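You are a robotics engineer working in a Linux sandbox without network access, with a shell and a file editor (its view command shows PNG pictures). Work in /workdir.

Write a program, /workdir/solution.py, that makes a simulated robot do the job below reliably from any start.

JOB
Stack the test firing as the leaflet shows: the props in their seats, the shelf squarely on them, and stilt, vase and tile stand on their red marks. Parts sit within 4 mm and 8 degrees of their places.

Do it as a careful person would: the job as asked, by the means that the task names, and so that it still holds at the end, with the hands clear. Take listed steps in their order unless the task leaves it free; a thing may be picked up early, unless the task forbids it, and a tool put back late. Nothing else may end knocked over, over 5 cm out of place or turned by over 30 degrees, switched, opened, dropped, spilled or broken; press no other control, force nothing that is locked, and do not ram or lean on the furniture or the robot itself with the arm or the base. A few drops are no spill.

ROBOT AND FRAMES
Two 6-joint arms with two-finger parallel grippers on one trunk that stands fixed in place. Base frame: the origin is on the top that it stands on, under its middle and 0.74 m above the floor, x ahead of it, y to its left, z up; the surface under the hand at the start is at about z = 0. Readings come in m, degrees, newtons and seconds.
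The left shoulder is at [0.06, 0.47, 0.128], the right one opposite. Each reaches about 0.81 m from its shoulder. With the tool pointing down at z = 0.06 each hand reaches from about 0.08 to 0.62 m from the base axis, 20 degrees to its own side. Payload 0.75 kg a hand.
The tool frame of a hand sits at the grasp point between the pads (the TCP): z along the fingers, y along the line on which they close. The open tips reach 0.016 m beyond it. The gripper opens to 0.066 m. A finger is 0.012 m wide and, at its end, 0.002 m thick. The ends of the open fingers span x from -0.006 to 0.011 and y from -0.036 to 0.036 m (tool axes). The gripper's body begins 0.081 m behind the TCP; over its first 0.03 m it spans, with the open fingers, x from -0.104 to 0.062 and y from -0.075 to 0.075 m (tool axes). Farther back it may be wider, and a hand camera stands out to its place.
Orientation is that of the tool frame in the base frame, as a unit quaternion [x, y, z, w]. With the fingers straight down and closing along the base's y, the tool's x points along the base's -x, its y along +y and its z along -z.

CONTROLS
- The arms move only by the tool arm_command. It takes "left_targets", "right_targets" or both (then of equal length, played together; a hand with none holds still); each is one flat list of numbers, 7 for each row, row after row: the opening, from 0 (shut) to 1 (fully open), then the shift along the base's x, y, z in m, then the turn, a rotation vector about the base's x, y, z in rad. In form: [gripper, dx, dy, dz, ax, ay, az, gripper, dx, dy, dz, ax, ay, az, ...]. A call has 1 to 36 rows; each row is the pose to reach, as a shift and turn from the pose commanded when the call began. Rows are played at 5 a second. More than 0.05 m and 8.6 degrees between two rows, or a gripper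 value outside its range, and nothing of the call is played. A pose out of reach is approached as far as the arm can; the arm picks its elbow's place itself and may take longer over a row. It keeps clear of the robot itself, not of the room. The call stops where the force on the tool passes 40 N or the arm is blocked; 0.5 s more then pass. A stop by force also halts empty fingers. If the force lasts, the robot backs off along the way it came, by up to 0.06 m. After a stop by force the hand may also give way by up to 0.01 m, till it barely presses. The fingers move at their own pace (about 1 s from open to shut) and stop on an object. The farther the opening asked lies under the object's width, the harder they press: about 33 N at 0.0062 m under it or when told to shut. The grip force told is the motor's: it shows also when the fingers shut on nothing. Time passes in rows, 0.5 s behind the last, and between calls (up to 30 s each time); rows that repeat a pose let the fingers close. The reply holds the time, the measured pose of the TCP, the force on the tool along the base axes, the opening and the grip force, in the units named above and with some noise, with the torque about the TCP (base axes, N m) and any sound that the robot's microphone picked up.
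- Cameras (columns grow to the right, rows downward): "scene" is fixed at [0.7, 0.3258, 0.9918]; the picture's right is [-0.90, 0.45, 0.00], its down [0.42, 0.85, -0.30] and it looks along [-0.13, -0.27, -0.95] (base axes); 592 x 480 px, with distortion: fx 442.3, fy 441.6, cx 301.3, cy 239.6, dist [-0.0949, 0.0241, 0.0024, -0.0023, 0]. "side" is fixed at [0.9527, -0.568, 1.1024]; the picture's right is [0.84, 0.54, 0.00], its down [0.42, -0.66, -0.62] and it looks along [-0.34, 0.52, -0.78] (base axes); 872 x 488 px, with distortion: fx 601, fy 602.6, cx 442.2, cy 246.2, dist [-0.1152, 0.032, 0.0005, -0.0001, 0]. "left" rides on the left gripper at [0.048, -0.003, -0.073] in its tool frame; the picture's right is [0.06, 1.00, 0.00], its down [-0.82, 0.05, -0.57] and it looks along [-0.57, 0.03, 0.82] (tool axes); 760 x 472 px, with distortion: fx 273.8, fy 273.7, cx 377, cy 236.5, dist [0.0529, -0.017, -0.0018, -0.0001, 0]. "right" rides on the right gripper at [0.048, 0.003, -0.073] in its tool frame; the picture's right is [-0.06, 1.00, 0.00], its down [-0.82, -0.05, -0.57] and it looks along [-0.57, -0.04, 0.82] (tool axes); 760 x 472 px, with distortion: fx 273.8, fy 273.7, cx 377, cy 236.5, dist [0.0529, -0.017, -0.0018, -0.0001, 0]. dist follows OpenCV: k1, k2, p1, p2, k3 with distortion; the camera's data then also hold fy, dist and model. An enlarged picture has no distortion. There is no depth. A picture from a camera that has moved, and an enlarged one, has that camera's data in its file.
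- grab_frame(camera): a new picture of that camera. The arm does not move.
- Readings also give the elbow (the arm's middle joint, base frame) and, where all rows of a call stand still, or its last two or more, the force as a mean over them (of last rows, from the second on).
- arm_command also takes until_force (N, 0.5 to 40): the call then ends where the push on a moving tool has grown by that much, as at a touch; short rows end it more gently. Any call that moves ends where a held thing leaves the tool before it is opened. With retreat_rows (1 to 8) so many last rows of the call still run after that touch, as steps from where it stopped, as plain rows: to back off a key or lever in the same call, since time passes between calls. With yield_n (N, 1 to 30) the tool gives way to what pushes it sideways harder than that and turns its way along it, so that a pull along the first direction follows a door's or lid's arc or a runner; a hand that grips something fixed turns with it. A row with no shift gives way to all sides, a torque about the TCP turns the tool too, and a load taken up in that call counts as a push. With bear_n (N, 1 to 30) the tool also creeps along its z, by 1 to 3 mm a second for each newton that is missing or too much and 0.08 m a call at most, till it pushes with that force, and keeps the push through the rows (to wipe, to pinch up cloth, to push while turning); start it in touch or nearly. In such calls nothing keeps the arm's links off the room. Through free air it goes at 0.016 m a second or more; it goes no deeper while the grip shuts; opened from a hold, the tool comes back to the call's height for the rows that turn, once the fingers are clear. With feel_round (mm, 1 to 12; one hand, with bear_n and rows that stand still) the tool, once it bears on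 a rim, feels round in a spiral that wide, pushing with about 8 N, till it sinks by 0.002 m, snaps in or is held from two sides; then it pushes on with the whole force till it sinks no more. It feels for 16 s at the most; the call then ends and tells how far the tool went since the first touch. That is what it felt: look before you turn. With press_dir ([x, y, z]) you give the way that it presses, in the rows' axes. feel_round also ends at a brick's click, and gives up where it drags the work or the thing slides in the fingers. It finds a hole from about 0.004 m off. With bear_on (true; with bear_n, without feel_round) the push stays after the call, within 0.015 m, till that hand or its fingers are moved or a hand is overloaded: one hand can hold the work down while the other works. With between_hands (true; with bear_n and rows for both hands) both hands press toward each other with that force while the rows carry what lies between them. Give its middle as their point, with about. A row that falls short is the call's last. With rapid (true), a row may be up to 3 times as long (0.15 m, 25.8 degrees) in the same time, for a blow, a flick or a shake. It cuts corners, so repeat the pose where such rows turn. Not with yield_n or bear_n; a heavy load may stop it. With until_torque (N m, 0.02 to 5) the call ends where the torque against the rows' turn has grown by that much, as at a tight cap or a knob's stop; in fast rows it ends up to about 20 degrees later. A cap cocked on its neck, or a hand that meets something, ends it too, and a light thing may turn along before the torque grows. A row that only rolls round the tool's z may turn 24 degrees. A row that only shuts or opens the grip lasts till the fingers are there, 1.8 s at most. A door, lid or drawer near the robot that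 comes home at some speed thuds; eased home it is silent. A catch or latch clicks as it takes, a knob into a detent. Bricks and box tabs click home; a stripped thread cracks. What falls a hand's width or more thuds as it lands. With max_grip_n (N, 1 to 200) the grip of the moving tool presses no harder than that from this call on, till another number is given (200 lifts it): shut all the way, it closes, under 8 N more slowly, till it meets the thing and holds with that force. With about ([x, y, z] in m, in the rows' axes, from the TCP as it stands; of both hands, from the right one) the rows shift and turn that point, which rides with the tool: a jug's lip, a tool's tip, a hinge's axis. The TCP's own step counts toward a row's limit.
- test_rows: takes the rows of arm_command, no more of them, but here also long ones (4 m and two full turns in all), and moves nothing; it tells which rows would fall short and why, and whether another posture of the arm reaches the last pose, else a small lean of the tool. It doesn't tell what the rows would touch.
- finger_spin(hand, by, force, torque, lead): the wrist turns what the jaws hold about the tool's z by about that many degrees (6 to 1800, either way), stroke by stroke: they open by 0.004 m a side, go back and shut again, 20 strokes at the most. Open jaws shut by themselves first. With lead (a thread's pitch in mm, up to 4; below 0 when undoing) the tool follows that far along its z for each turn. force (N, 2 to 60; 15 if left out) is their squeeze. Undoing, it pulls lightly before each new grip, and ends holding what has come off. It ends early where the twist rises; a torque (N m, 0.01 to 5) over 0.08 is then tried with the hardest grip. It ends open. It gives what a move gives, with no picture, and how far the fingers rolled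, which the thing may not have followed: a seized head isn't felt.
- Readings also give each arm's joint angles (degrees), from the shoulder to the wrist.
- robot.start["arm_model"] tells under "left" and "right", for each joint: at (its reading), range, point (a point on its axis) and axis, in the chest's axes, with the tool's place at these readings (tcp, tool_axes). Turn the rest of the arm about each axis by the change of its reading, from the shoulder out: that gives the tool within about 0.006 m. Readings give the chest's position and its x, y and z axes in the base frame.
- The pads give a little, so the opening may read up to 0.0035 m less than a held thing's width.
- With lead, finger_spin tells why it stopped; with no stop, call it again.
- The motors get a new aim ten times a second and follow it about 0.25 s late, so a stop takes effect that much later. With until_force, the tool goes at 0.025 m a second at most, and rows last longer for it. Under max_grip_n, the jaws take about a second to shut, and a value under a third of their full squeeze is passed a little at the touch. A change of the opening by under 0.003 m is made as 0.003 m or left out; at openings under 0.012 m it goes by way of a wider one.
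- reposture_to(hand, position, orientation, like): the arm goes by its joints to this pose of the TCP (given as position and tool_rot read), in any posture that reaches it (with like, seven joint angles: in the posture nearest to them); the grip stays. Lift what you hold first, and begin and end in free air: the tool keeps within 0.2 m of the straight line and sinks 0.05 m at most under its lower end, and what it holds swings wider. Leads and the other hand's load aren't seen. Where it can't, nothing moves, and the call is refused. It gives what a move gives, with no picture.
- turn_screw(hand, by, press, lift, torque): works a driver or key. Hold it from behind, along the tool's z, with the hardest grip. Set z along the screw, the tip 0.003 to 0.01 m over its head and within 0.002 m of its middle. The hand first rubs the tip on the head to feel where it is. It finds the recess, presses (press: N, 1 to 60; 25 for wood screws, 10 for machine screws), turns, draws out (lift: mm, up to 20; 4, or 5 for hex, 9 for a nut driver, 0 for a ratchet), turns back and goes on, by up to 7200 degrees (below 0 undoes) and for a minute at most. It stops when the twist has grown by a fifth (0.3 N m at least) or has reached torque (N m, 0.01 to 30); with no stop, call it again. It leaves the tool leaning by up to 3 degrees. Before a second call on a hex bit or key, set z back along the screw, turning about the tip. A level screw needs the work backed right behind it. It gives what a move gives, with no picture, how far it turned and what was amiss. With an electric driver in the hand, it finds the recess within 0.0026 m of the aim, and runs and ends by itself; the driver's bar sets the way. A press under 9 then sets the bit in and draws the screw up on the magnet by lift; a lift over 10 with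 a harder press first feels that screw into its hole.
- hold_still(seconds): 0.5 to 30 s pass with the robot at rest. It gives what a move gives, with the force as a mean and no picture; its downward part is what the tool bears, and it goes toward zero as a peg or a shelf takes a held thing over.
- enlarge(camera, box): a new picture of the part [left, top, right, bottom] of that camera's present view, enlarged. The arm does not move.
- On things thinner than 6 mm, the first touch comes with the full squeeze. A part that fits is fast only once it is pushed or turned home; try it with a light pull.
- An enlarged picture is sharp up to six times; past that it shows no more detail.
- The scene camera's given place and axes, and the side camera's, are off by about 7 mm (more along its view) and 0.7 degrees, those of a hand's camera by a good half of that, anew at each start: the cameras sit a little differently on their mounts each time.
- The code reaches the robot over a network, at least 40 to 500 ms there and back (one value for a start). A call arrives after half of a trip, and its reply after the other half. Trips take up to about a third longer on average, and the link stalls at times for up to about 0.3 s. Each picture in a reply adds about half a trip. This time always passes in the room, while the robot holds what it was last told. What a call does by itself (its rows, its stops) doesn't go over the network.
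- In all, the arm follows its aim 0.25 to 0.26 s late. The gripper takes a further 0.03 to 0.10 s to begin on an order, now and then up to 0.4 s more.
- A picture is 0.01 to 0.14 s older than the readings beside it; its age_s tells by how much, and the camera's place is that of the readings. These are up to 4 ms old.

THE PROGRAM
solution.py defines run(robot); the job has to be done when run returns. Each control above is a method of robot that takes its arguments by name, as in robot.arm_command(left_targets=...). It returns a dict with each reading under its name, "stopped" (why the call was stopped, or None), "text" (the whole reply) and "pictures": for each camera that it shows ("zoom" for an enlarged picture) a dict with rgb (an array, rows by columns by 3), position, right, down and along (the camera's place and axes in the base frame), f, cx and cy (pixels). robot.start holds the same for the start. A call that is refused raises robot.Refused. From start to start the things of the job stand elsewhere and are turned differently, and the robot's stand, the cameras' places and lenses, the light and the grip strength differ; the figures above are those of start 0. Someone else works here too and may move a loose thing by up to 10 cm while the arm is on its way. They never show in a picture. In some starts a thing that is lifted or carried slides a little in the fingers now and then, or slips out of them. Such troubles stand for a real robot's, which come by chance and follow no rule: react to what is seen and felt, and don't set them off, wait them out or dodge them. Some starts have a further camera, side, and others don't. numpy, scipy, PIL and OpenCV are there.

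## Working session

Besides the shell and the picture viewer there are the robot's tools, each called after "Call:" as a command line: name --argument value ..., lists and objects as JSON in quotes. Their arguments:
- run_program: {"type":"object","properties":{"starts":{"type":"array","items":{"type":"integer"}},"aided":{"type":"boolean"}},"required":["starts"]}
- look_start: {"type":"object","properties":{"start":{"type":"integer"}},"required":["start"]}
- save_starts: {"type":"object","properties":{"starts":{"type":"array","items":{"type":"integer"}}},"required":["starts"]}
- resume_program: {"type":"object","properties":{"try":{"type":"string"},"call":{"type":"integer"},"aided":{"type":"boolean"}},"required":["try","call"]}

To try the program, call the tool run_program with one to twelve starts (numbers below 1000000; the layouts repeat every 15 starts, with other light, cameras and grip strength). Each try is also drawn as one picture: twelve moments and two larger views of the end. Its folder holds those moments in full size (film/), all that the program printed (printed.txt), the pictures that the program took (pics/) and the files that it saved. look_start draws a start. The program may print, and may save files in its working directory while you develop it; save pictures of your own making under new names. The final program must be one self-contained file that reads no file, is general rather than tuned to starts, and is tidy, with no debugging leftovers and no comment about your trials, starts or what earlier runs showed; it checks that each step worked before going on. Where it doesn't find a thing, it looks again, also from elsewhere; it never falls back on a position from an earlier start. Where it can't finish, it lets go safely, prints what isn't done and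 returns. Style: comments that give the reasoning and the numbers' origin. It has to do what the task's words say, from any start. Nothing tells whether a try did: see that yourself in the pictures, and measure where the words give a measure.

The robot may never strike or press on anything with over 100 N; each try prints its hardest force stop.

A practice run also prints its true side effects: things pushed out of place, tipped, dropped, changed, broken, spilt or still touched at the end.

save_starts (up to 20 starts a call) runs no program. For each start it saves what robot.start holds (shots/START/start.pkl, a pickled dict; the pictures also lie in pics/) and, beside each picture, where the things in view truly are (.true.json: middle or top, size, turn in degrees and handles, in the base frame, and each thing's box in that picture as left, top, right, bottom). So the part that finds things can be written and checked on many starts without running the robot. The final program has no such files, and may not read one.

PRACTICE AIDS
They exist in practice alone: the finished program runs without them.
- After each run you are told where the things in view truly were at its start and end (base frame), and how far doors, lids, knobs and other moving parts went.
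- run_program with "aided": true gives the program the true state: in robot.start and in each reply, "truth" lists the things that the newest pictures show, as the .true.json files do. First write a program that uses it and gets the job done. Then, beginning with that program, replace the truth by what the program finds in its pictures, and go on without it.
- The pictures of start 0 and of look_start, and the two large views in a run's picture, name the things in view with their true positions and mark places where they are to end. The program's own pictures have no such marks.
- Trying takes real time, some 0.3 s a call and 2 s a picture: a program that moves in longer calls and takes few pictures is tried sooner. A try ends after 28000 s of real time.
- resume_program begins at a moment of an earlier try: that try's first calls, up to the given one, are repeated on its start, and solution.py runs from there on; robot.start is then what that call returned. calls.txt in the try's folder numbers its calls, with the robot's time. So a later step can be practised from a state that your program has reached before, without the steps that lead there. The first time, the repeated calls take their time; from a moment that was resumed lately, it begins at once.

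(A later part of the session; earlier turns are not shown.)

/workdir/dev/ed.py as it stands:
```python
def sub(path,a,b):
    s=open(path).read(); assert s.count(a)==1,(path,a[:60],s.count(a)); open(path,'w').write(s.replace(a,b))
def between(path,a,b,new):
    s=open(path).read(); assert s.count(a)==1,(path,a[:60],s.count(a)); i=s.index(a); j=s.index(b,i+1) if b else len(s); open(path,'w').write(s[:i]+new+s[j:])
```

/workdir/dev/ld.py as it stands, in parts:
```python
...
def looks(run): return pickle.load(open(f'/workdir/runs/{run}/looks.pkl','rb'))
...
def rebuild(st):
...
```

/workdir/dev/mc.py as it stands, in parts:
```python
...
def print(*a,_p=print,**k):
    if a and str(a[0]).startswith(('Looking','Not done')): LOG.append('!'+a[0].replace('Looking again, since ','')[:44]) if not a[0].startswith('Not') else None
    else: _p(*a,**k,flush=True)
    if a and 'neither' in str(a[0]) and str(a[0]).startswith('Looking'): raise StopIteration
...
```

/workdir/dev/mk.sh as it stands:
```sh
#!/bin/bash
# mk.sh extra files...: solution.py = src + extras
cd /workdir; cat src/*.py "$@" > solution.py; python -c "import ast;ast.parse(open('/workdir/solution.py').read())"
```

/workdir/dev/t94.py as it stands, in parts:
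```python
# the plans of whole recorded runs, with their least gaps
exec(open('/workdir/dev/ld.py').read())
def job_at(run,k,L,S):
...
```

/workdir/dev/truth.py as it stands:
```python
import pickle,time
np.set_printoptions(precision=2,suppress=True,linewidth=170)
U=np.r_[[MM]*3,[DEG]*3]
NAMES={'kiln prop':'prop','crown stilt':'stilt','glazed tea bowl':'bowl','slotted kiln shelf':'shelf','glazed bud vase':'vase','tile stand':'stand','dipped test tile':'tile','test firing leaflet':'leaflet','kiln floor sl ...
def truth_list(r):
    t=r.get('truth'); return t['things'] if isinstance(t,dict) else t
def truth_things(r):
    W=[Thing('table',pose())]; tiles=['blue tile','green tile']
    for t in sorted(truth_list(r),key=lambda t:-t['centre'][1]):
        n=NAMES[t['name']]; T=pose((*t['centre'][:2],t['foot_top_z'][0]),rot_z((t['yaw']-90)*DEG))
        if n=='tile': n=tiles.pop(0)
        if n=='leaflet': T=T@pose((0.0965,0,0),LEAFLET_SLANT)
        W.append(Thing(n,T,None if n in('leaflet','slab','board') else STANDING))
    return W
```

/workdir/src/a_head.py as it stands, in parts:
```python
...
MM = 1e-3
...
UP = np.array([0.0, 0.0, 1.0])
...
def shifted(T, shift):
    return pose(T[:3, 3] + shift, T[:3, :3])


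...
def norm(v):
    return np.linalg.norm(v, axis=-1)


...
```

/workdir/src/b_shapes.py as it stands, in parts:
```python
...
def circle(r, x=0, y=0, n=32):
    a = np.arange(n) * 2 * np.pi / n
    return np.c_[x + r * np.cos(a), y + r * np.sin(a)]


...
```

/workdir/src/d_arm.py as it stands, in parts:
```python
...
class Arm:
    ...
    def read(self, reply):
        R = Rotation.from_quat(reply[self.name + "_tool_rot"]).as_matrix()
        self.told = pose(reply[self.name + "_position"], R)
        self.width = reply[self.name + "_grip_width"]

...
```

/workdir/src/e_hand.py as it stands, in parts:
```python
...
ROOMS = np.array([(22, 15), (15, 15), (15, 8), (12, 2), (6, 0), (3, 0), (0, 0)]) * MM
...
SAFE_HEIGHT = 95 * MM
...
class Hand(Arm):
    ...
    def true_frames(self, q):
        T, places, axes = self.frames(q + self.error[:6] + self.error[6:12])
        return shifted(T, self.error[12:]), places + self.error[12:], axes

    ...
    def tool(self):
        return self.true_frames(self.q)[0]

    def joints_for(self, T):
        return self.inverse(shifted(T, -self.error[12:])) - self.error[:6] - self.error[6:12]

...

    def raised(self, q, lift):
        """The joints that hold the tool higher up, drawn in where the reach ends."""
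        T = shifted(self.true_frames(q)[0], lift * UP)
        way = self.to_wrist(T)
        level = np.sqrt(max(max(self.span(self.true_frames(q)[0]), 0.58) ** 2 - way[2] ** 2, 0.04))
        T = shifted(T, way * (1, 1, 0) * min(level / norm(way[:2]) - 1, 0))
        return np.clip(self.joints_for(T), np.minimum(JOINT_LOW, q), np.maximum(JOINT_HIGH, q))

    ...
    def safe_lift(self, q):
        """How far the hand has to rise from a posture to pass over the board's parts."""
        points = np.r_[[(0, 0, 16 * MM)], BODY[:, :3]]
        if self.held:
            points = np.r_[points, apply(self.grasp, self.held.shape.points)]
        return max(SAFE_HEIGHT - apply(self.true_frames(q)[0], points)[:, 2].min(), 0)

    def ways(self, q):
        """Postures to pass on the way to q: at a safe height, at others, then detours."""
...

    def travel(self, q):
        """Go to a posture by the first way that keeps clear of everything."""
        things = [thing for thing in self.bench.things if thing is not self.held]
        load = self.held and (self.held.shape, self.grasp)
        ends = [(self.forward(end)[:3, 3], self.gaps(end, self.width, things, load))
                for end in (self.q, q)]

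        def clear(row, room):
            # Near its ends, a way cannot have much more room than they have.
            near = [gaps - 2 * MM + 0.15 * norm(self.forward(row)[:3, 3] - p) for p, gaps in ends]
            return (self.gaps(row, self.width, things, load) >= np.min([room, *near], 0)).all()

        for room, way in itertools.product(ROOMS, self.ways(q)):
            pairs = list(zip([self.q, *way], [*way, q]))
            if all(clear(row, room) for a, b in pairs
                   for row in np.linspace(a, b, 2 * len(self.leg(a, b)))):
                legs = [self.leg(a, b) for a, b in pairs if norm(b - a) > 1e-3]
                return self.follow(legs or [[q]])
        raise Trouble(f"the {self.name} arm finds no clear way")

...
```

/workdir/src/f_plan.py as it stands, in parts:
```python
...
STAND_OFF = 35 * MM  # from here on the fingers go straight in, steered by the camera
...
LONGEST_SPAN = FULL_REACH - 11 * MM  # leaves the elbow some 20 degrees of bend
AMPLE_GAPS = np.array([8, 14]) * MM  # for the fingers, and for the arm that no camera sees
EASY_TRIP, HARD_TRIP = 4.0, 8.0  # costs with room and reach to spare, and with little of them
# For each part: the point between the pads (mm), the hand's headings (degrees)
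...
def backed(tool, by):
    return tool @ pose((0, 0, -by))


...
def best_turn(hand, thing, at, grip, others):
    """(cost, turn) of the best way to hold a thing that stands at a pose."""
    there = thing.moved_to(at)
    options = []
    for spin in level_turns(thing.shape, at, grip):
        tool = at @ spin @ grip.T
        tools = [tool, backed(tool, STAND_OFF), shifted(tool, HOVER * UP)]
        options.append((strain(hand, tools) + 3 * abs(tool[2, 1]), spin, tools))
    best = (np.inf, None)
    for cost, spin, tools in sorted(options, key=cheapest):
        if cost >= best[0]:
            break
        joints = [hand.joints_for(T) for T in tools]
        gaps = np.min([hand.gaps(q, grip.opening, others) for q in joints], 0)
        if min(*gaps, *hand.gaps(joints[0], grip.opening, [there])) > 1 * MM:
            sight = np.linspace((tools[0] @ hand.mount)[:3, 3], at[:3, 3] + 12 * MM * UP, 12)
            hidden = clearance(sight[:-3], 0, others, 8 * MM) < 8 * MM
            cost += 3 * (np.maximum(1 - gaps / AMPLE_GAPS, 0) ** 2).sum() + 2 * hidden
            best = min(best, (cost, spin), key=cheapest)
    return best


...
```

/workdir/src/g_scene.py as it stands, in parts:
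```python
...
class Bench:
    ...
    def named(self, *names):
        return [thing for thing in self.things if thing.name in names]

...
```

View /workdir/v/a.png

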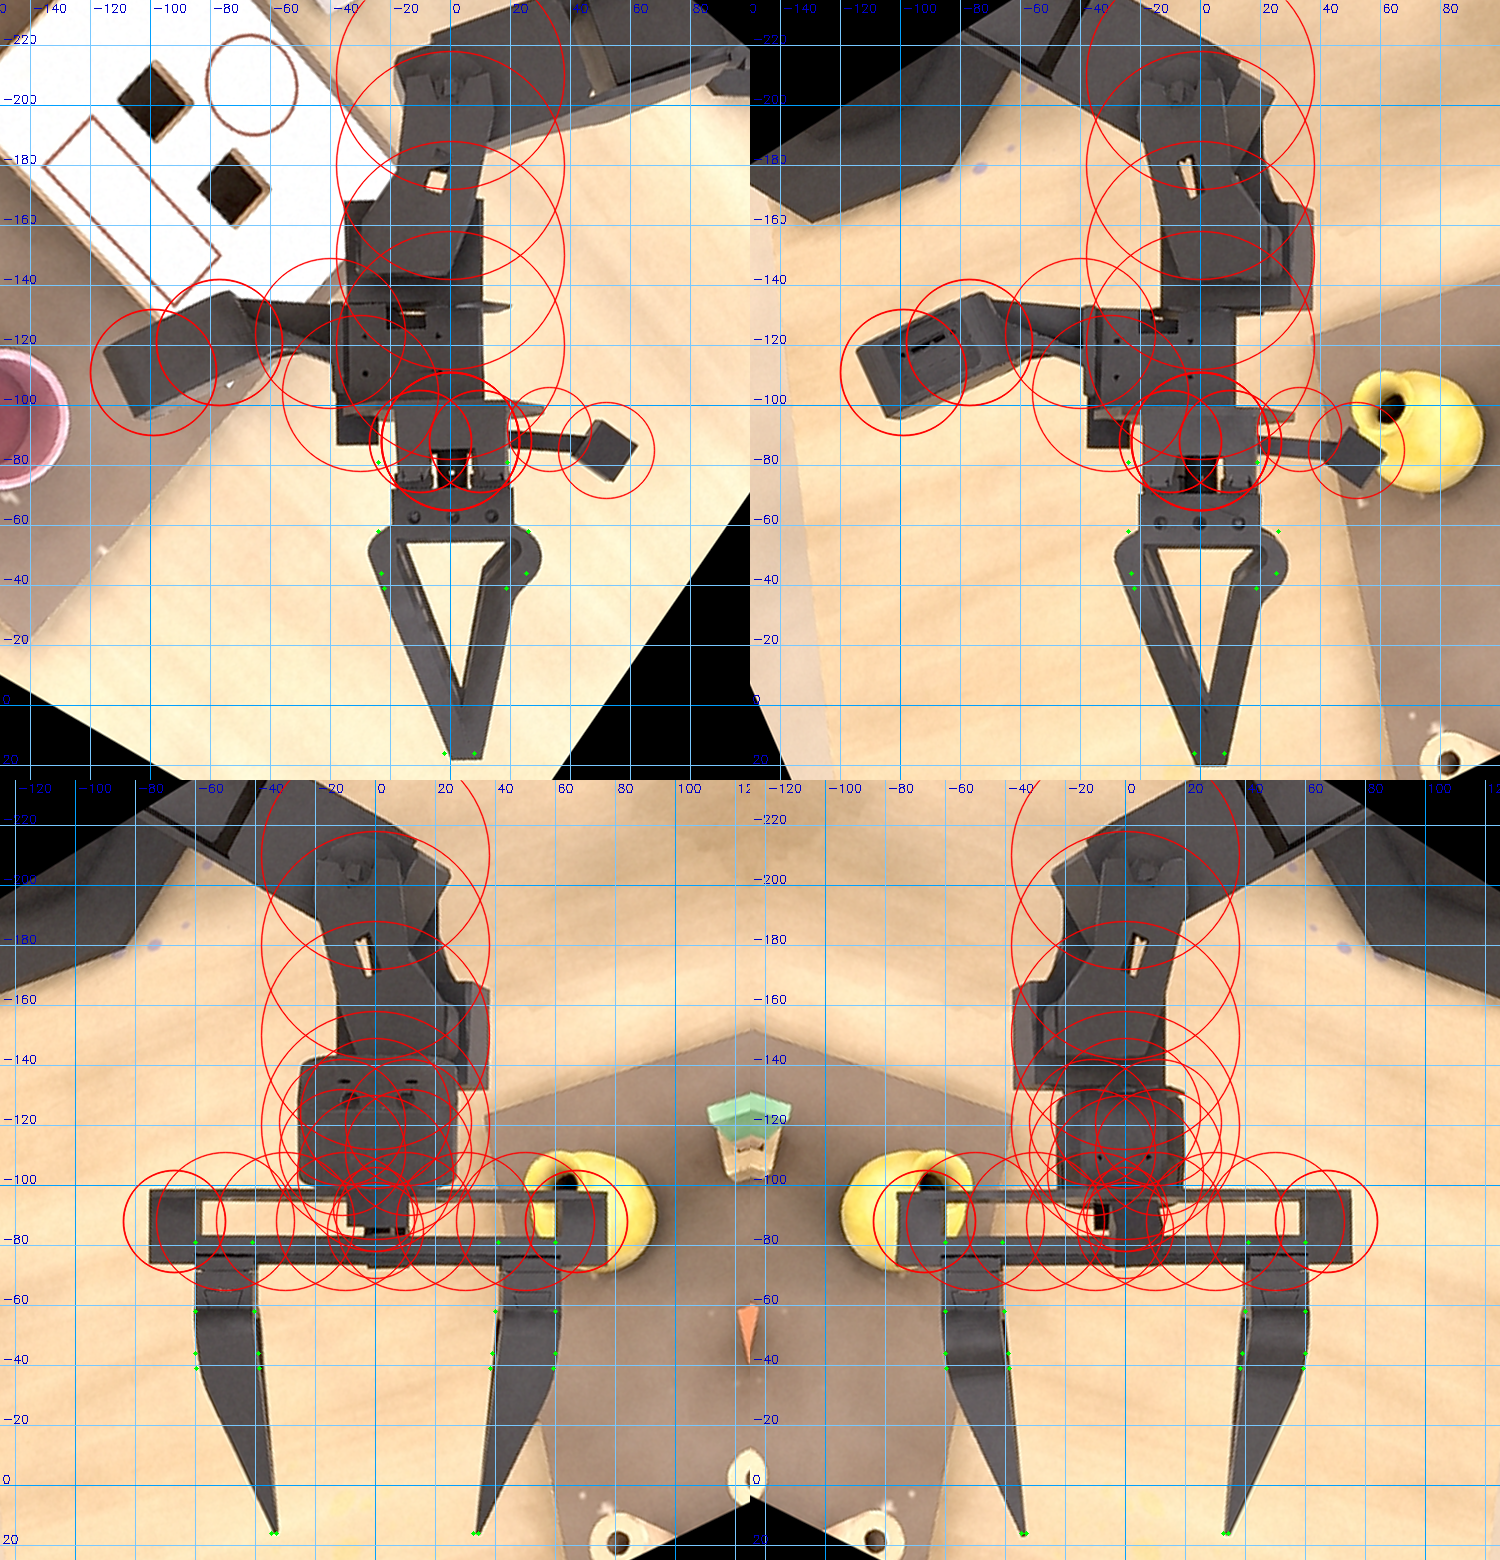

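```bash
cd /workdir; export OMP_NUM_THREADS=1; cat > /tmp/e5.py <<'EOF'
import sys; sys.path.insert(0,'/workdir/dev')
from ed import *
E='/workdir/src/e_hand.py'; F='/workdir/src/f_plan.py'
sub(E,'''    def raised(self, q, lift):
        """The joints that hold the tool higher up, drawn in where the reach ends."""
        T = shifted(self.true_frames(q)[0], lift * UP)
''','''    def raised(self, q, lift, aside=(0, 0)):
        """The joints that hold the tool higher up, drawn in where the reach ends."""
        T = shifted(self.true_frames(q)[0], (*aside, lift))
''')
sub(E,'''    def travel(self, q):''','''    def escapes(self, q):
        """Ways that begin with a step aside, for a hand that has got under something."""
        for far, lift, way in itertools.product((20, 45), (15, 0, -10), circle(MM, n=8)):
            out = self.raised(self.q, lift * MM, far * way)
            yield [out, self.raised(out, SAFE_HEIGHT), self.raised(q, self.safe_lift(q))]

    def travel(self, q):''')
sub(E,'''        for room, way in itertools.product(ROOMS, self.ways(q)):
            pairs = list(zip([self.q, *way], [*way, q]))
            if all(clear(row, room) for a, b in pairs
                   for row in np.linspace(a, b, 2 * len(self.leg(a, b)))):
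                legs = [self.leg(a, b) for a, b in pairs if norm(b - a) > 1e-3]
                return self.follow(legs or [[q]])
''','''        for ways in (self.ways, self.escapes):
            for room, way in itertools.product(ROOMS, ways(q)):
                pairs = list(zip([self.q, *way], [*way, q]))
                if all(clear(row, room) for a, b in pairs
                       for row in np.linspace(a, b, 2 * len(self.leg(a, b)))):
                    legs = [self.leg(a, b) for a, b in pairs if norm(b - a) > 1e-3]
                    return self.follow(legs or [[q]])
''')
sub(F,'''AMPLE_GAPS = np.array([8, 14]) * MM  # for the fingers, and for the arm that no camera sees
''','''# Gaps for the fingers, and for the arm that no camera sees.
AMPLE_GAPS, LEAST_GAPS = np.array([(8, 14), (1, 3)]) * MM
''')
sub(F,'''        joints = [hand.joints_for(T) for T in tools]
        gaps = np.min([hand.gaps(q, grip.opening, others) for q in joints], 0)
        if min(*gaps, *hand.gaps(joints[0], grip.opening, [there])) > 1 * MM:
''','''        joints = [hand.joints_for(T) for T in (*tools, backed(tools[0], STAND_OFF / 2))]
        gaps = np.min([hand.gaps(q, grip.opening, others) for q in joints], 0)
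        if (np.minimum(gaps, hand.gaps(joints[0], grip.opening, [there])) > LEAST_GAPS).all():
''')
EOF
python /tmp/e5.py; cat > dev/t95.py <<'EOF'
exec(open('/workdir/dev/ld.py').read())
L=looks('050_start84'); h=rebuild(L[84]); print(h.gaps(h.q,h.width,h.bench.things)/MM)
def follow(legs,free=True):
    for leg in legs: print((h.true_frames(leg[-1])[0][:3,3]/MM).round(),np.min([h.gaps(q,h.width,h.bench.things) for q in leg],0)/MM)
h.follow=follow; t0=time.process_time(); h.travel(h.home); print(time.process_time()-t0)
EOF
python dev/t95.py; python dev/t94.py 050_start84:8:9 046_start99 046_start100 046_start106 > /tmp/p_new2.txt; head -2 /tmp/p_new2.txt; tail -n +3 /tmp/p_new2.txt | diff <(sed 's/ [0-9]*s$//' /tmp/p_new.txt) <(tail -n +3 /tmp/p_new2.txt | sed 's/ [0-9]*s$//')
```

```text
[  9.95 -19.34]
[ 424. -139.  109.] [  8.28 -17.85]
[ 316. -552.  238.] [14.58 20.15]
1.453622943
050_start84 8 stand r  3.0 t 135 k6 arm 13.4 19.8 to [ 436. -146.   49.] 22s
050_start84 9 stand r  4.5 t  50 k0 arm 19.6 30.0 to [475.  91. 112.] 1s
```

```bash
cd /workdir; export OMP_NUM_THREADS=1; cat > dev/t95.py <<'EOF'
exec(open('/workdir/dev/ld.py').read())
L=looks('050_start84')
for dy in (14,19,24):
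    h=rebuild(L[84]); s=h.bench.named('shelf')[0]; s.T=shifted(s.T,(0,dy*MM,0)); print(dy,h.gaps(h.q,h.width,h.bench.things)/MM,(h.tool[:3,3]/MM).round())
    def follow(legs,free=True):
        for leg in legs: print((h.true_frames(leg[-1])[0][:3,3]/MM).round(),np.min([h.gaps(q,h.width,h.bench.things) for q in leg],0)/MM)
    h.follow=follow; t0=time.process_time(); h.travel(h.home); print(time.process_time()-t0)
    h.ways=lambda q:[]; h.travel(h.home)
EOF
python dev/t95.py; cat dev/late.py dev/lateA.py dev/lateB.py; cat dev/sum.py
```

```text
14 [ 9.95 -5.34] [ 427. -136.   65.]
[ 424. -139.  109.] [ 8.28 -4.83]
[ 316. -552.  238.] [14.58 24.38]
2.0458391220000003
[ 430. -135.   80.] [ 9.34 -5.44]
[ 428. -143.  170.] [8.48 0.94]
[ 316. -552.  238.] [30. 30.]
19 [ 9.95 -0.34] [ 427. -136.   65.]
[ 424. -139.  109.] [8.28 0.12]
[ 316. -552.  238.] [14.58 26.81]
1.4432697
[ 430. -135.   80.] [ 9.34 -0.53]
[ 428. -143.  170.] [8.48 4.64]
[ 316. -552.  238.] [30. 30.]
24 [9.95 4.66] [ 427. -136.   65.]
[ 424. -139.  109.] [8.28 5.1 ]
[ 316. -552.  238.] [14.58 29.61]
1.5936974849999999
[ 430. -135.   80.] [9.34 4.41]
[ 428. -143.  170.] [8.48 8.72]
[ 316. -552.  238.] [30. 30.]
# development only: let parts go late in their first travel
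DROP={}   # name -> fractions, None for a carry without a drop
_travel=Hand.travel
def travel(h,q):
    if not (h.held and DROP.get(h.held.name)) or h.__dict__.get('been') is h.grasp_id: return _travel(h,q)
    h.been=h.grasp_id; frac=DROP[h.held.name].pop(0)
    if frac is None: return _travel(h,q)
    spy=h.robot; real=spy.__getattr__('arm_command'); name=h.held.name; w=h.width; info=[]
    def cmd(**kw):
        (key,v),=kw.items(); v=np.reshape(v,(-1,7)); row=int(frac*(len(v)-3)); info.append((row,len(v))); v=v[:row+3].copy(); v[row:,0]=min((w+0.014)/0.066,1); r=real(**{key:v.ravel().tolist()})
        return {**r,'stopped':'dev drop'}
    spy.arm_command=cmd
    try: _travel(h,q)
    except Trouble:
        del spy.__dict__['arm_command']; p=h.held.p.copy(); h.play([h.aimed]*8); DROPPED.append(name)
        say(f"DROPPED {name} row {info} at {p.round(3)}"); raise
Hand.travel=travel; DROPPED=[]
_hold=Hand.hold
def hold(h,t): h.grasp_id=object(); return _hold(h,t)
Hand.hold=hold
def _state(j):
    def after():
        odd=[t for t in j.bench.robot.truth or [] if t['tilt']>2 and 'leaflet' not in t['name']]
        return ('STATE missing %s doubtful %s | '%(j.bench.missing,j.bench.doubtful)+' '.join(f"{t.name} {round(lean_of(t.T)/DEG)} {true_of(j.hands[0],t)};" for t in j.bench.named(*PARTS) if not t.upright or DROPPED[-1:]==[t.name] and t.name!='prop')
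            +' | TRUE '+' '.join(f"{NAMES[t['name']]} {np.array(t['centre']).round(3).tolist()} y{t['yaw']} t{t['tilt']};" for t in odd))
    return after
traced(Job,'take_stock',_state)
_jr=Job.run; _do=Job.do; T0=time.time()
class Enough(Exception): pass
def do(j,step):
    if time.time()-T0>LIMIT or STEPS.index(step)>LAST: raise Enough(step)
    return _do(j,step)
Job.do=do
def _dj(job):
    rng=np.random.default_rng(int(abs(job.bench.robot.start['left_position'][0])*1e5)); plan(rng); say('PLAN',DROP)
    try: _jr(job)
    except Enough as e: print('ENOUGH',e,DROPPED)
Job.run=_dj
LIMIT,LAST=2400,5
def plan(rng):
    DROP[str(rng.choice(['bowl','bowl','stilt']))]=[rng.uniform(0.5,0.9)]
    DROP['prop']=[None]*int(rng.integers(0,3))+[rng.uniform(0.5,0.9)]
    DROP['shelf']=[rng.uniform(0.5,0.85)]
LIMIT,LAST=2700,9
def plan(rng):
    DROP['prop']=[None]*int(rng.integers(1,4))+[rng.uniform(0.45,0.9)]
    for name in ('vase','stand',str(rng.choice(['green tile','blue tile']))): DROP[name]=[rng.uniform(0.5,0.95)]
# summary of runs: true end errors (from the last survey's truth where aided), troubles, tries
import sys,re,glob,pickle,numpy as np
for d in sorted(sum((glob.glob(f'/workdir/runs/{a}*') for a in sys.argv[1:]),[]),key=lambda s:(s[:17],int(s.split('start')[1]))):
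    try: T=open(d+'/trace.txt').read()
    except: continue
    parts=re.split(r'(?=CARRY )',T)[1:]; out=[]
    for p in parts:
        m=re.match(r'CARRY (\w+)(?: tile)? (\w)\w+ cost \S+ tilt (\S+)',p); put=p.split(' PUT')[1] if ' PUT' in p else ''
        out.append(f"{m[1][:5]}{m[2].upper()}{m[3]}:{len(re.findall('look#',put))}"+('v' if ' 2V' in put else '')+('!' if 'TROUBLE' in p else '')+('D' if 'DG' in p else ''))
    print(d.split('/')[-1],' '.join(out))
    for l in re.findall(r'(?:TROUBLE|STOPPED|TRUE-MOVE).*',T): print('    ',l[:150])
```

```bash
cd /workdir; awk 'length>100' src/*.py; cp -r src bak/src_052; dev/mk.sh dev/truth.py dev/trace.py
```

```text
(no output)
```

Call:
run_program --starts '[84,123,124,125,126,127,128,129,130,131,132,133]'

```text
start 84: the program ran to its end; ended at 821 s after 382 calls; force stops 0; side effects: none; picture: runs/052_start84/film.png
truly, at the start (base frame, m): kiln prop middle [0.54, -0.205, 0.044], turned 90.0 degrees; kiln prop middle [0.528, -0.143, 0.044], turned 90.0 degrees; kiln prop middle [0.54, -0.081, 0.044], turned 90.0 degrees; crown stilt middle [0.54, 0.25, 0.019], turned 90.0 degrees; glazed tea bowl middle [0.54, 0.345, 0.03], turned 90.0 degrees; slotted kiln shelf middle [0.4, 0.325, 0.047], turned 90.0 degrees; glazed bud vase middle [0.385, -0.2, 0.047], turned 90.0 degrees; tile stand middle [0.457, -0.11, 0.021], turned 90.0 degrees; dipped test tile middle [0.37, -0.06, 0.042], turned 90.0 degrees; dipped test tile middle [0.37, -0.12, 0.042], turned 90.0 degrees; test firing leaflet middle [0.178, 0.063, 0.133], turned 86.0 degrees; kiln floor slab middle [0.435, 0.09, 0.027], turned 90.0 degrees; kiln ware board middle [0.455, 0.09, 0.021], turned 90.0 degrees
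truly, at the end (base frame, m): kiln prop middle [0.389, 0.091, 0.07], turned 136.0 degrees; kiln prop middle [0.478, 0.029, 0.07], turned 129.0 degrees; kiln prop middle [0.477, 0.152, 0.07], turned 79.0 degrees; crown stilt middle [0.454, 0.09, 0.049], turned 91.0 degrees; glazed tea bowl middle [0.453, 0.09, 0.074], turned -97.0 degrees; slotted kiln shelf middle [0.435, 0.089, 0.107], turned 90.0 degrees; glazed bud vase middle [0.397, 0.089, 0.147], turned 159.0 degrees; tile stand middle [0.475, 0.091, 0.121], turned 90.0 degrees; dipped test tile middle [0.475, 0.072, 0.142], turned 90.0 degrees; dipped test tile middle [0.475, 0.109, 0.142], turned 90.0 degrees
looks 95 real 734 cpu 108

start 123: the program ran to its end; ended at 815 s after 401 calls; force stops 0; side effects: none; picture: runs/052_start123/film.png
truly, at the start (base frame, m): kiln prop middle [0.54, -0.205, 0.044], turned 90.0 degrees; kiln prop middle [0.528, -0.143, 0.044], turned 90.0 degrees; kiln prop middle [0.54, -0.081, 0.044], turned 90.0 degrees; crown stilt middle [0.54, 0.25, 0.019], turned 90.0 degrees; glazed tea bowl middle [0.54, 0.345, 0.03], turned 90.0 degrees; slotted kiln shelf middle [0.4, 0.325, 0.047], turned 90.0 degrees; glazed bud vase middle [0.385, -0.2, 0.047], turned 90.0 degrees; tile stand middle [0.457, -0.11, 0.021], turned 90.0 degrees; dipped test tile middle [0.37, -0.06, 0.042], turned 90.0 degrees; dipped test tile middle [0.37, -0.12, 0.042], turned 90.0 degrees; kiln floor slab middle [0.435, 0.09, 0.027], turned 90.0 degrees; test firing leaflet middle [0.167, 0.009, 0.133], turned 89.0 degrees; kiln ware board middle [0.455, 0.09, 0.021], turned 90.0 degrees
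truly, at the end (base frame, m): kiln prop middle [0.388, 0.091, 0.07], turned 91.0 degrees; kiln prop middle [0.478, 0.028, 0.07], turned 90.0 degrees; kiln prop middle [0.478, 0.152, 0.07], turned -85.0 degrees; crown stilt middle [0.454, 0.09, 0.049], turned -29.0 degrees; glazed tea bowl middle [0.454, 0.09, 0.074], turned 40.0 degrees; slotted kiln shelf middle [0.437, 0.091, 0.107], turned 90.0 degrees; glazed bud vase middle [0.399, 0.091, 0.147], turned 51.0 degrees; tile stand middle [0.477, 0.091, 0.121], turned 90.0 degrees; dipped test tile middle [0.477, 0.073, 0.142], turned 90.0 degrees; dipped test tile middle [0.477, 0.109, 0.142], turned 90.0 degrees
looks 99 real 925 cpu 185

start 124: the program ran to its end; ended at 869 s after 414 calls; force stops 0; side effects: none; picture: runs/052_start124/film.png
truly, at the start (base frame, m): kiln prop middle [0.54, -0.205, 0.044], turned 90.0 degrees; kiln prop middle [0.528, -0.143, 0.044], turned 90.0 degrees; kiln prop middle [0.54, -0.081, 0.044], turned 90.0 degrees; crown stilt middle [0.54, 0.25, 0.019], turned 90.0 degrees; glazed tea bowl middle [0.54, 0.345, 0.03], turned 90.0 degrees; slotted kiln shelf middle [0.4, 0.325, 0.047], turned 90.0 degrees; glazed bud vase middle [0.385, -0.2, 0.047], turned 90.0 degrees; tile stand middle [0.457, -0.11, 0.021], turned 90.0 degrees; dipped test tile middle [0.37, -0.06, 0.042], turned 90.0 degrees; dipped test tile middle [0.37, -0.12, 0.042], turned 90.0 degrees; test firing leaflet middle [0.181, 0.018, 0.133], turned 94.0 degrees; kiln floor slab middle [0.435, 0.09, 0.027], turned 90.0 degrees; kiln ware board middle [0.455, 0.09, 0.021], turned 90.0 degrees
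truly, at the end (base frame, m): kiln prop middle [0.477, 0.029, 0.07], turned 161.0 degrees; kiln prop middle [0.388, 0.09, 0.07], turned 169.0 degrees; kiln prop middle [0.477, 0.152, 0.07], turned -71.0 degrees; crown stilt middle [0.453, 0.09, 0.049], turned -152.0 degrees; glazed tea bowl middle [0.453, 0.09, 0.074], turned -31.0 degrees; slotted kiln shelf middle [0.437, 0.09, 0.107], turned 90.0 degrees; glazed bud vase middle [0.4, 0.089, 0.147], turned 151.0 degrees; tile stand middle [0.477, 0.089, 0.121], turned 90.0 degrees; dipped test tile middle [0.477, 0.071, 0.142], turned 89.0 degrees; dipped test tile middle [0.477, 0.107, 0.142], turned 90.0 degrees
Looking again, since the vase is not where it was.
looks 99 real 813 cpu 122

start 125: the program ran to its end; ended at 723 s after 392 calls; force stops 0; side effects: none; picture: runs/052_start125/film.png
truly, at the start (base frame, m): kiln prop middle [0.54, -0.205, 0.044], turned 90.0 degrees; kiln prop middle [0.528, -0.143, 0.044], turned 90.0 degrees; kiln prop middle [0.54, -0.081, 0.044], turned 90.0 degrees; crown stilt middle [0.54, 0.25, 0.019], turned 90.0 degrees; glazed tea bowl middle [0.54, 0.345, 0.03], turned 90.0 degrees; slotted kiln shelf middle [0.4, 0.325, 0.047], turned 90.0 degrees; glazed bud vase middle [0.385, -0.2, 0.047], turned 90.0 degrees; tile stand middle [0.457, -0.11, 0.021], turned 90.0 degrees; dipped test tile middle [0.37, -0.06, 0.042], turned 90.0 degrees; dipped test tile middle [0.37, -0.12, 0.042], turned 90.0 degrees; test firing leaflet middle [0.168, 0.058, 0.133], turned 87.0 degrees; kiln floor slab middle [0.435, 0.09, 0.027], turned 90.0 degrees; kiln ware board middle [0.455, 0.09, 0.021], turned 90.0 degrees
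truly, at the end (base frame, m): kiln prop middle [0.478, 0.028, 0.07], turned 120.0 degrees; kiln prop middle [0.389, 0.09, 0.07], turned 130.0 degrees; kiln prop middle [0.478, 0.152, 0.07], turned 110.0 degrees; crown stilt middle [0.453, 0.09, 0.049], turned -152.0 degrees; glazed tea bowl middle [0.454, 0.09, 0.074], turned 79.0 degrees; slotted kiln shelf middle [0.434, 0.09, 0.107], turned 90.0 degrees; glazed bud vase middle [0.397, 0.09, 0.147], turned 130.0 degrees; tile stand middle [0.474, 0.09, 0.121], turned 90.0 degrees; dipped test tile middle [0.474, 0.072, 0.142], turned 90.0 degrees; dipped test tile middle [0.474, 0.108, 0.142], turned 90.0 degrees
looks 98 real 745 cpu 110

start 126: the program ran to its end; ended at 881 s after 394 calls; force stops 0; side effects: none; picture: runs/052_start126/film.png
truly, at the start (base frame, m): kiln prop middle [0.54, -0.205, 0.044], turned 90.0 degrees; kiln prop middle [0.528, -0.143, 0.044], turned 90.0 degrees; kiln prop middle [0.54, -0.081, 0.044], turned 90.0 degrees; crown stilt middle [0.54, 0.25, 0.019], turned 90.0 degrees; glazed tea bowl middle [0.54, 0.345, 0.03], turned 90.0 degrees; slotted kiln shelf middle [0.4, 0.325, 0.047], turned 90.0 degrees; glazed bud vase middle [0.385, -0.2, 0.047], turned 90.0 degrees; tile stand middle [0.457, -0.11, 0.021], turned 90.0 degrees; dipped test tile middle [0.37, -0.06, 0.042], turned 90.0 degrees; dipped test tile middle [0.37, -0.12, 0.042], turned 90.0 degrees; test firing leaflet middle [0.174, 0.041, 0.133], turned 85.0 degrees; kiln floor slab middle [0.435, 0.09, 0.027], turned 90.0 degrees; kiln ware board middle [0.455, 0.09, 0.021], turned 90.0 degrees
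truly, at the end (base frame, m): kiln prop middle [0.477, 0.028, 0.07], turned 172.0 degrees; kiln prop middle [0.388, 0.09, 0.07], turned 160.0 degrees; kiln prop middle [0.477, 0.152, 0.07], turned 120.0 degrees; crown stilt middle [0.454, 0.089, 0.049], turned -29.0 degrees; glazed tea bowl middle [0.455, 0.089, 0.074], turned 80.0 degrees; slotted kiln shelf middle [0.436, 0.09, 0.107], turned 90.0 degrees; glazed bud vase middle [0.399, 0.089, 0.147], turned -8.0 degrees; tile stand middle [0.476, 0.091, 0.121], turned 90.0 degrees; dipped test tile middle [0.476, 0.073, 0.142], turned 90.0 degrees; dipped test tile middle [0.476, 0.109, 0.142], turned 90.0 degrees
looks 98 real 924 cpu 186

start 127: the program ran to its end; ended at 1257 s after 581 calls; force stops 0; side effects: none; picture: runs/052_start127/film.png
truly, at the start (base frame, m): kiln prop middle [0.54, -0.205, 0.044], turned 90.0 degrees; kiln prop middle [0.528, -0.143, 0.044], turned 90.0 degrees; kiln prop middle [0.54, -0.081, 0.044], turned 90.0 degrees; crown stilt middle [0.54, 0.25, 0.019], turned 90.0 degrees; glazed tea bowl middle [0.54, 0.345, 0.03], turned 90.0 degrees; slotted kiln shelf middle [0.4, 0.325, 0.047], turned 90.0 degrees; glazed bud vase middle [0.385, -0.2, 0.047], turned 90.0 degrees; tile stand middle [0.457, -0.11, 0.021], turned 90.0 degrees; dipped test tile middle [0.37, -0.06, 0.042], turned 90.0 degrees; dipped test tile middle [0.37, -0.12, 0.042], turned 90.0 degrees; test firing leaflet middle [0.188, 0.105, 0.133], turned 90.0 degrees; kiln floor slab middle [0.435, 0.09, 0.027], turned 90.0 degrees; kiln ware board middle [0.455, 0.09, 0.021], turned 90.0 degrees
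truly, at the end (base frame, m): kiln prop middle [0.388, 0.09, 0.07], turned 92.0 degrees; kiln prop middle [0.477, 0.028, 0.07], turned 89.0 degrees; kiln prop middle [0.478, 0.152, 0.07], turned -38.0 degrees; crown stilt middle [0.453, 0.09, 0.049], turned -27.0 degrees; glazed tea bowl middle [0.454, 0.09, 0.074], turned -148.0 degrees; slotted kiln shelf middle [0.436, 0.091, 0.107], turned 90.0 degrees; glazed bud vase middle [0.399, 0.091, 0.147], turned 20.0 degrees; tile stand middle [0.477, 0.091, 0.121], turned 90.0 degrees; dipped test tile middle [0.477, 0.073, 0.142], turned 90.0 degrees; dipped test tile middle [0.476, 0.109, 0.142], turned 90.0 degrees
Looking again, since the stilt is not where it was.
Looking again, since the right arm stopped: stopped in row 6 (right hand): the held thing left the tool; the commanded pose is now the measured one.
Looking again, since the stand lies otherwise than it seemed.
Looking again, since the stand lies otherwise than it seemed.
looks 134 real 1288 cpu 384

start 128: the program ran to its end; ended at 822 s after 417 calls; force stops 0; side effects: none; picture: runs/052_start128/film.png
truly, at the start (base frame, m): kiln prop middle [0.54, -0.205, 0.044], turned 90.0 degrees; kiln prop middle [0.528, -0.143, 0.044], turned 90.0 degrees; kiln prop middle [0.54, -0.081, 0.044], turned 90.0 degrees; crown stilt middle [0.54, 0.25, 0.019], turned 90.0 degrees; glazed tea bowl middle [0.54, 0.345, 0.03], turned 90.0 degrees; slotted kiln shelf middle [0.4, 0.325, 0.047], turned 90.0 degrees; glazed bud vase middle [0.385, -0.2, 0.047], turned 90.0 degrees; tile stand middle [0.457, -0.11, 0.021], turned 90.0 degrees; dipped test tile middle [0.37, -0.06, 0.042], turned 90.0 degrees; dipped test tile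 middle [0.37, -0.12, 0.042], turned 90.0 degrees; test firing leaflet middle [0.164, 0.157, 0.133], turned 91.0 degrees; kiln floor slab middle [0.435, 0.09, 0.027], turned 90.0 degrees; kiln ware board middle [0.455, 0.09, 0.021], turned 90.0 degrees
truly, at the end (base frame, m): kiln prop middle [0.389, 0.091, 0.07], turned 151.0 degrees; kiln prop middle [0.478, 0.029, 0.07], turned 120.0 degrees; kiln prop middle [0.478, 0.152, 0.07], turned -119.0 degrees; crown stilt middle [0.454, 0.09, 0.049], turned -150.0 degrees; glazed tea bowl middle [0.454, 0.089, 0.074], turned 23.0 degrees; slotted kiln shelf middle [0.437, 0.09, 0.107], turned 90.0 degrees; glazed bud vase middle [0.4, 0.091, 0.147], turned 130.0 degrees; tile stand middle [0.477, 0.09, 0.121], turned 90.0 degrees; dipped test tile middle [0.477, 0.073, 0.142], turned 89.0 degrees; dipped test tile middle [0.477, 0.108, 0.142], turned 90.0 degrees; test firing leaflet middle [0.164, 0.157, 0.133], turned 91.0 degrees
looks 107 real 823 cpu 126

start 129: the program ran to its end; ended at 801 s after 394 calls; force stops 0; side effects: none; picture: runs/052_start129/film.png
truly, at the start (base frame, m): kiln prop middle [0.54, -0.205, 0.044], turned 90.0 degrees; kiln prop middle [0.528, -0.143, 0.044], turned 90.0 degrees; kiln prop middle [0.54, -0.081, 0.044], turned 90.0 degrees; crown stilt middle [0.54, 0.25, 0.019], turned 90.0 degrees; glazed tea bowl middle [0.54, 0.345, 0.03], turned 90.0 degrees; slotted kiln shelf middle [0.4, 0.325, 0.047], turned 90.0 degrees; glazed bud vase middle [0.385, -0.2, 0.047], turned 90.0 degrees; tile stand middle [0.457, -0.11, 0.021], turned 90.0 degrees; dipped test tile middle [0.37, -0.06, 0.042], turned 90.0 degrees; dipped test tile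 middle [0.37, -0.12, 0.042], turned 90.0 degrees; test firing leaflet middle [0.178, 0.063, 0.133], turned 86.0 degrees; kiln floor slab middle [0.435, 0.09, 0.027], turned 90.0 degrees; kiln ware board middle [0.455, 0.09, 0.021], turned 90.0 degrees
truly, at the end (base frame, m): kiln prop middle [0.388, 0.09, 0.07], turned 150.0 degrees; kiln prop middle [0.477, 0.027, 0.07], turned 128.0 degrees; kiln prop middle [0.478, 0.152, 0.07], turned 80.0 degrees; crown stilt middle [0.452, 0.09, 0.049], turned 88.0 degrees; glazed tea bowl middle [0.453, 0.09, 0.074], turned -113.0 degrees; slotted kiln shelf middle [0.436, 0.089, 0.107], turned 90.0 degrees; glazed bud vase middle [0.398, 0.09, 0.147], turned 160.0 degrees; tile stand middle [0.476, 0.089, 0.121], turned 91.0 degrees; dipped test tile middle [0.476, 0.072, 0.142], turned 91.0 degrees; dipped test tile middle [0.475, 0.107, 0.142], turned 91.0 degrees
looks 99 real 698 cpu 90

start 130: the program ran to its end; ended at 776 s after 431 calls; force stops 0; side effects: none; picture: runs/052_start130/film.png
truly, at the start (base frame, m): kiln prop middle [0.54, -0.305, 0.044], turned 90.0 degrees; kiln prop middle [0.528, -0.243, 0.044], turned 90.0 degrees; kiln prop middle [0.54, -0.181, 0.044], turned 90.0 degrees; crown stilt middle [0.54, 0.15, 0.019], turned 90.0 degrees; glazed tea bowl middle [0.54, 0.245, 0.03], turned 90.0 degrees; slotted kiln shelf middle [0.4, 0.225, 0.047], turned 90.0 degrees; glazed bud vase middle [0.385, -0.3, 0.047], turned 90.0 degrees; tile stand middle [0.457, -0.21, 0.021], turned 90.0 degrees; dipped test tile middle [0.37, -0.16, 0.042], turned 90.0 degrees; dipped test tile middle [0.37, -0.22, 0.042], turned 90.0 degrees; test firing leaflet middle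 [0.186, 0.094, 0.133], turned 92.0 degrees; kiln floor slab middle [0.435, -0.01, 0.027], turned 90.0 degrees; kiln ware board middle [0.455, -0.01, 0.021], turned 90.0 degrees
truly, at the end (base frame, m): kiln prop middle [0.477, -0.072, 0.07], turned 70.0 degrees; kiln prop middle [0.388, -0.009, 0.07], turned 26.0 degrees; kiln prop middle [0.477, 0.052, 0.07], turned 23.0 degrees; crown stilt middle [0.453, -0.01, 0.049], turned 90.0 degrees; glazed tea bowl middle [0.453, -0.01, 0.074], turned 110.0 degrees; slotted kiln shelf middle [0.436, -0.011, 0.107], turned 90.0 degrees; glazed bud vase middle [0.399, -0.011, 0.147], turned -160.0 degrees; tile stand middle [0.476, -0.01, 0.121], turned 90.0 degrees; dipped test tile middle [0.475, -0.029, 0.142], turned 91.0 degrees; dipped test tile middle [0.475, 0.008, 0.142], turned 89.0 degrees
looks 110 real 797 cpu 120

start 131: the program ran to its end; ended at 903 s after 406 calls; force stops 0; side effects: none; picture: runs/052_start131/film.png
truly, at the start (base frame, m): kiln prop middle [0.54, -0.205, 0.044], turned 90.0 degrees; kiln prop middle [0.528, -0.143, 0.044], turned 90.0 degrees; kiln prop middle [0.54, -0.081, 0.044], turned 90.0 degrees; crown stilt middle [0.54, 0.25, 0.019], turned 90.0 degrees; glazed tea bowl middle [0.54, 0.345, 0.03], turned 90.0 degrees; slotted kiln shelf middle [0.4, 0.325, 0.047], turned 90.0 degrees; glazed bud vase middle [0.385, -0.2, 0.047], turned 90.0 degrees; tile stand middle [0.457, -0.11, 0.021], turned 90.0 degrees; dipped test tile middle [0.37, -0.06, 0.042], turned 90.0 degrees; dipped test tile middle [0.37, -0.12, 0.042], turned 90.0 degrees; test firing leaflet middle [0.18, 0.077, 0.133], turned 93.0 degrees; kiln floor slab middle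 [0.435, 0.09, 0.027], turned 90.0 degrees; kiln ware board middle [0.455, 0.09, 0.021], turned 90.0 degrees
truly, at the end (base frame, m): kiln prop middle [0.389, 0.09, 0.07], turned 150.0 degrees; kiln prop middle [0.477, 0.028, 0.07], turned 151.0 degrees; kiln prop middle [0.477, 0.152, 0.07], turned 100.0 degrees; crown stilt middle [0.453, 0.091, 0.049], turned 90.0 degrees; glazed tea bowl middle [0.452, 0.09, 0.074], turned 92.0 degrees; slotted kiln shelf middle [0.435, 0.089, 0.107], turned 90.0 degrees; glazed bud vase middle [0.398, 0.09, 0.147], turned 0.0 degrees; tile stand middle [0.476, 0.091, 0.121], turned 90.0 degrees; dipped test tile middle [0.476, 0.073, 0.142], turned 89.0 degrees; dipped test tile middle [0.476, 0.109, 0.142], turned 90.0 degrees
Looking again, since the left camera does not show what was expected.
looks 101 real 803 cpu 115

start 132: the program ran to its end; ended at 822 s after 462 calls; force stops 0; side effects: none; picture: runs/052_start132/film.png
truly, at the start (base frame, m): kiln prop middle [0.54, -0.205, 0.044], turned 90.0 degrees; kiln prop middle [0.528, -0.143, 0.044], turned 90.0 degrees; kiln prop middle [0.54, -0.081, 0.044], turned 90.0 degrees; crown stilt middle [0.54, 0.25, 0.019], turned 90.0 degrees; glazed tea bowl middle [0.54, 0.345, 0.03], turned 90.0 degrees; slotted kiln shelf middle [0.4, 0.325, 0.047], turned 90.0 degrees; glazed bud vase middle [0.385, -0.2, 0.047], turned 90.0 degrees; tile stand middle [0.457, -0.11, 0.021], turned 90.0 degrees; dipped test tile middle [0.37, -0.06, 0.042], turned 90.0 degrees; dipped test tile middle [0.37, -0.12, 0.042], turned 90.0 degrees; test firing leaflet middle [0.176, 0.074, 0.133], turned 86.0 degrees; kiln floor slab middle [0.435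, 0.09, 0.027], turned 90.0 degrees; kiln ware board middle [0.455, 0.09, 0.021], turned 90.0 degrees
truly, at the end (base frame, m): kiln prop middle [0.388, 0.09, 0.07], turned 140.0 degrees; kiln prop middle [0.478, 0.028, 0.07], turned 121.0 degrees; kiln prop middle [0.477, 0.152, 0.07], turned 140.0 degrees; crown stilt middle [0.454, 0.089, 0.049], turned -30.0 degrees; glazed tea bowl middle [0.454, 0.088, 0.074], turned 40.0 degrees; slotted kiln shelf middle [0.436, 0.09, 0.107], turned 90.0 degrees; glazed bud vase middle [0.399, 0.089, 0.147], turned 120.0 degrees; tile stand middle [0.477, 0.092, 0.121], turned 89.0 degrees; dipped test tile middle [0.476, 0.073, 0.142], turned 88.0 degrees; dipped test tile middle [0.477, 0.109, 0.142], turned 89.0 degrees
Looking again, since the vase is not where it was.
looks 116 real 853 cpu 137

start 133: the program ran to its end; ended at 741 s after 398 calls; force stops 0; side effects: none; picture: runs/052_start133/film.png
truly, at the start (base frame, m): kiln prop middle [0.54, -0.205, 0.044], turned 90.0 degrees; kiln prop middle [0.528, -0.143, 0.044], turned 90.0 degrees; kiln prop middle [0.54, -0.081, 0.044], turned 90.0 degrees; crown stilt middle [0.54, 0.25, 0.019], turned 90.0 degrees; glazed tea bowl middle [0.54, 0.345, 0.03], turned 90.0 degrees; slotted kiln shelf middle [0.4, 0.325, 0.047], turned 90.0 degrees; glazed bud vase middle [0.385, -0.2, 0.047], turned 90.0 degrees; tile stand middle [0.457, -0.11, 0.021], turned 90.0 degrees; dipped test tile middle [0.37, -0.06, 0.042], turned 90.0 degrees; dipped test tile middle [0.37, -0.12, 0.042], turned 90.0 degrees; test firing leaflet middle [0.172, 0.124, 0.133], turned 94.0 degrees; kiln floor slab middle [0.435, 0.09, 0.027], turned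 90.0 degrees; kiln ware board middle [0.455, 0.09, 0.021], turned 90.0 degrees
truly, at the end (base frame, m): kiln prop middle [0.478, 0.028, 0.07], turned 150.0 degrees; kiln prop middle [0.388, 0.089, 0.07], turned 167.0 degrees; kiln prop middle [0.477, 0.152, 0.07], turned 78.0 degrees; crown stilt middle [0.454, 0.09, 0.049], turned 89.0 degrees; glazed tea bowl middle [0.454, 0.09, 0.074], turned -91.0 degrees; slotted kiln shelf middle [0.436, 0.09, 0.107], turned 90.0 degrees; glazed bud vase middle [0.398, 0.091, 0.147], turned 130.0 degrees; tile stand middle [0.477, 0.091, 0.121], turned 90.0 degrees; dipped test tile middle [0.477, 0.073, 0.142], turned 89.0 degrees; dipped test tile middle [0.477, 0.11, 0.142], turned 90.0 degrees
looks 101 real 751 cpu 111
```

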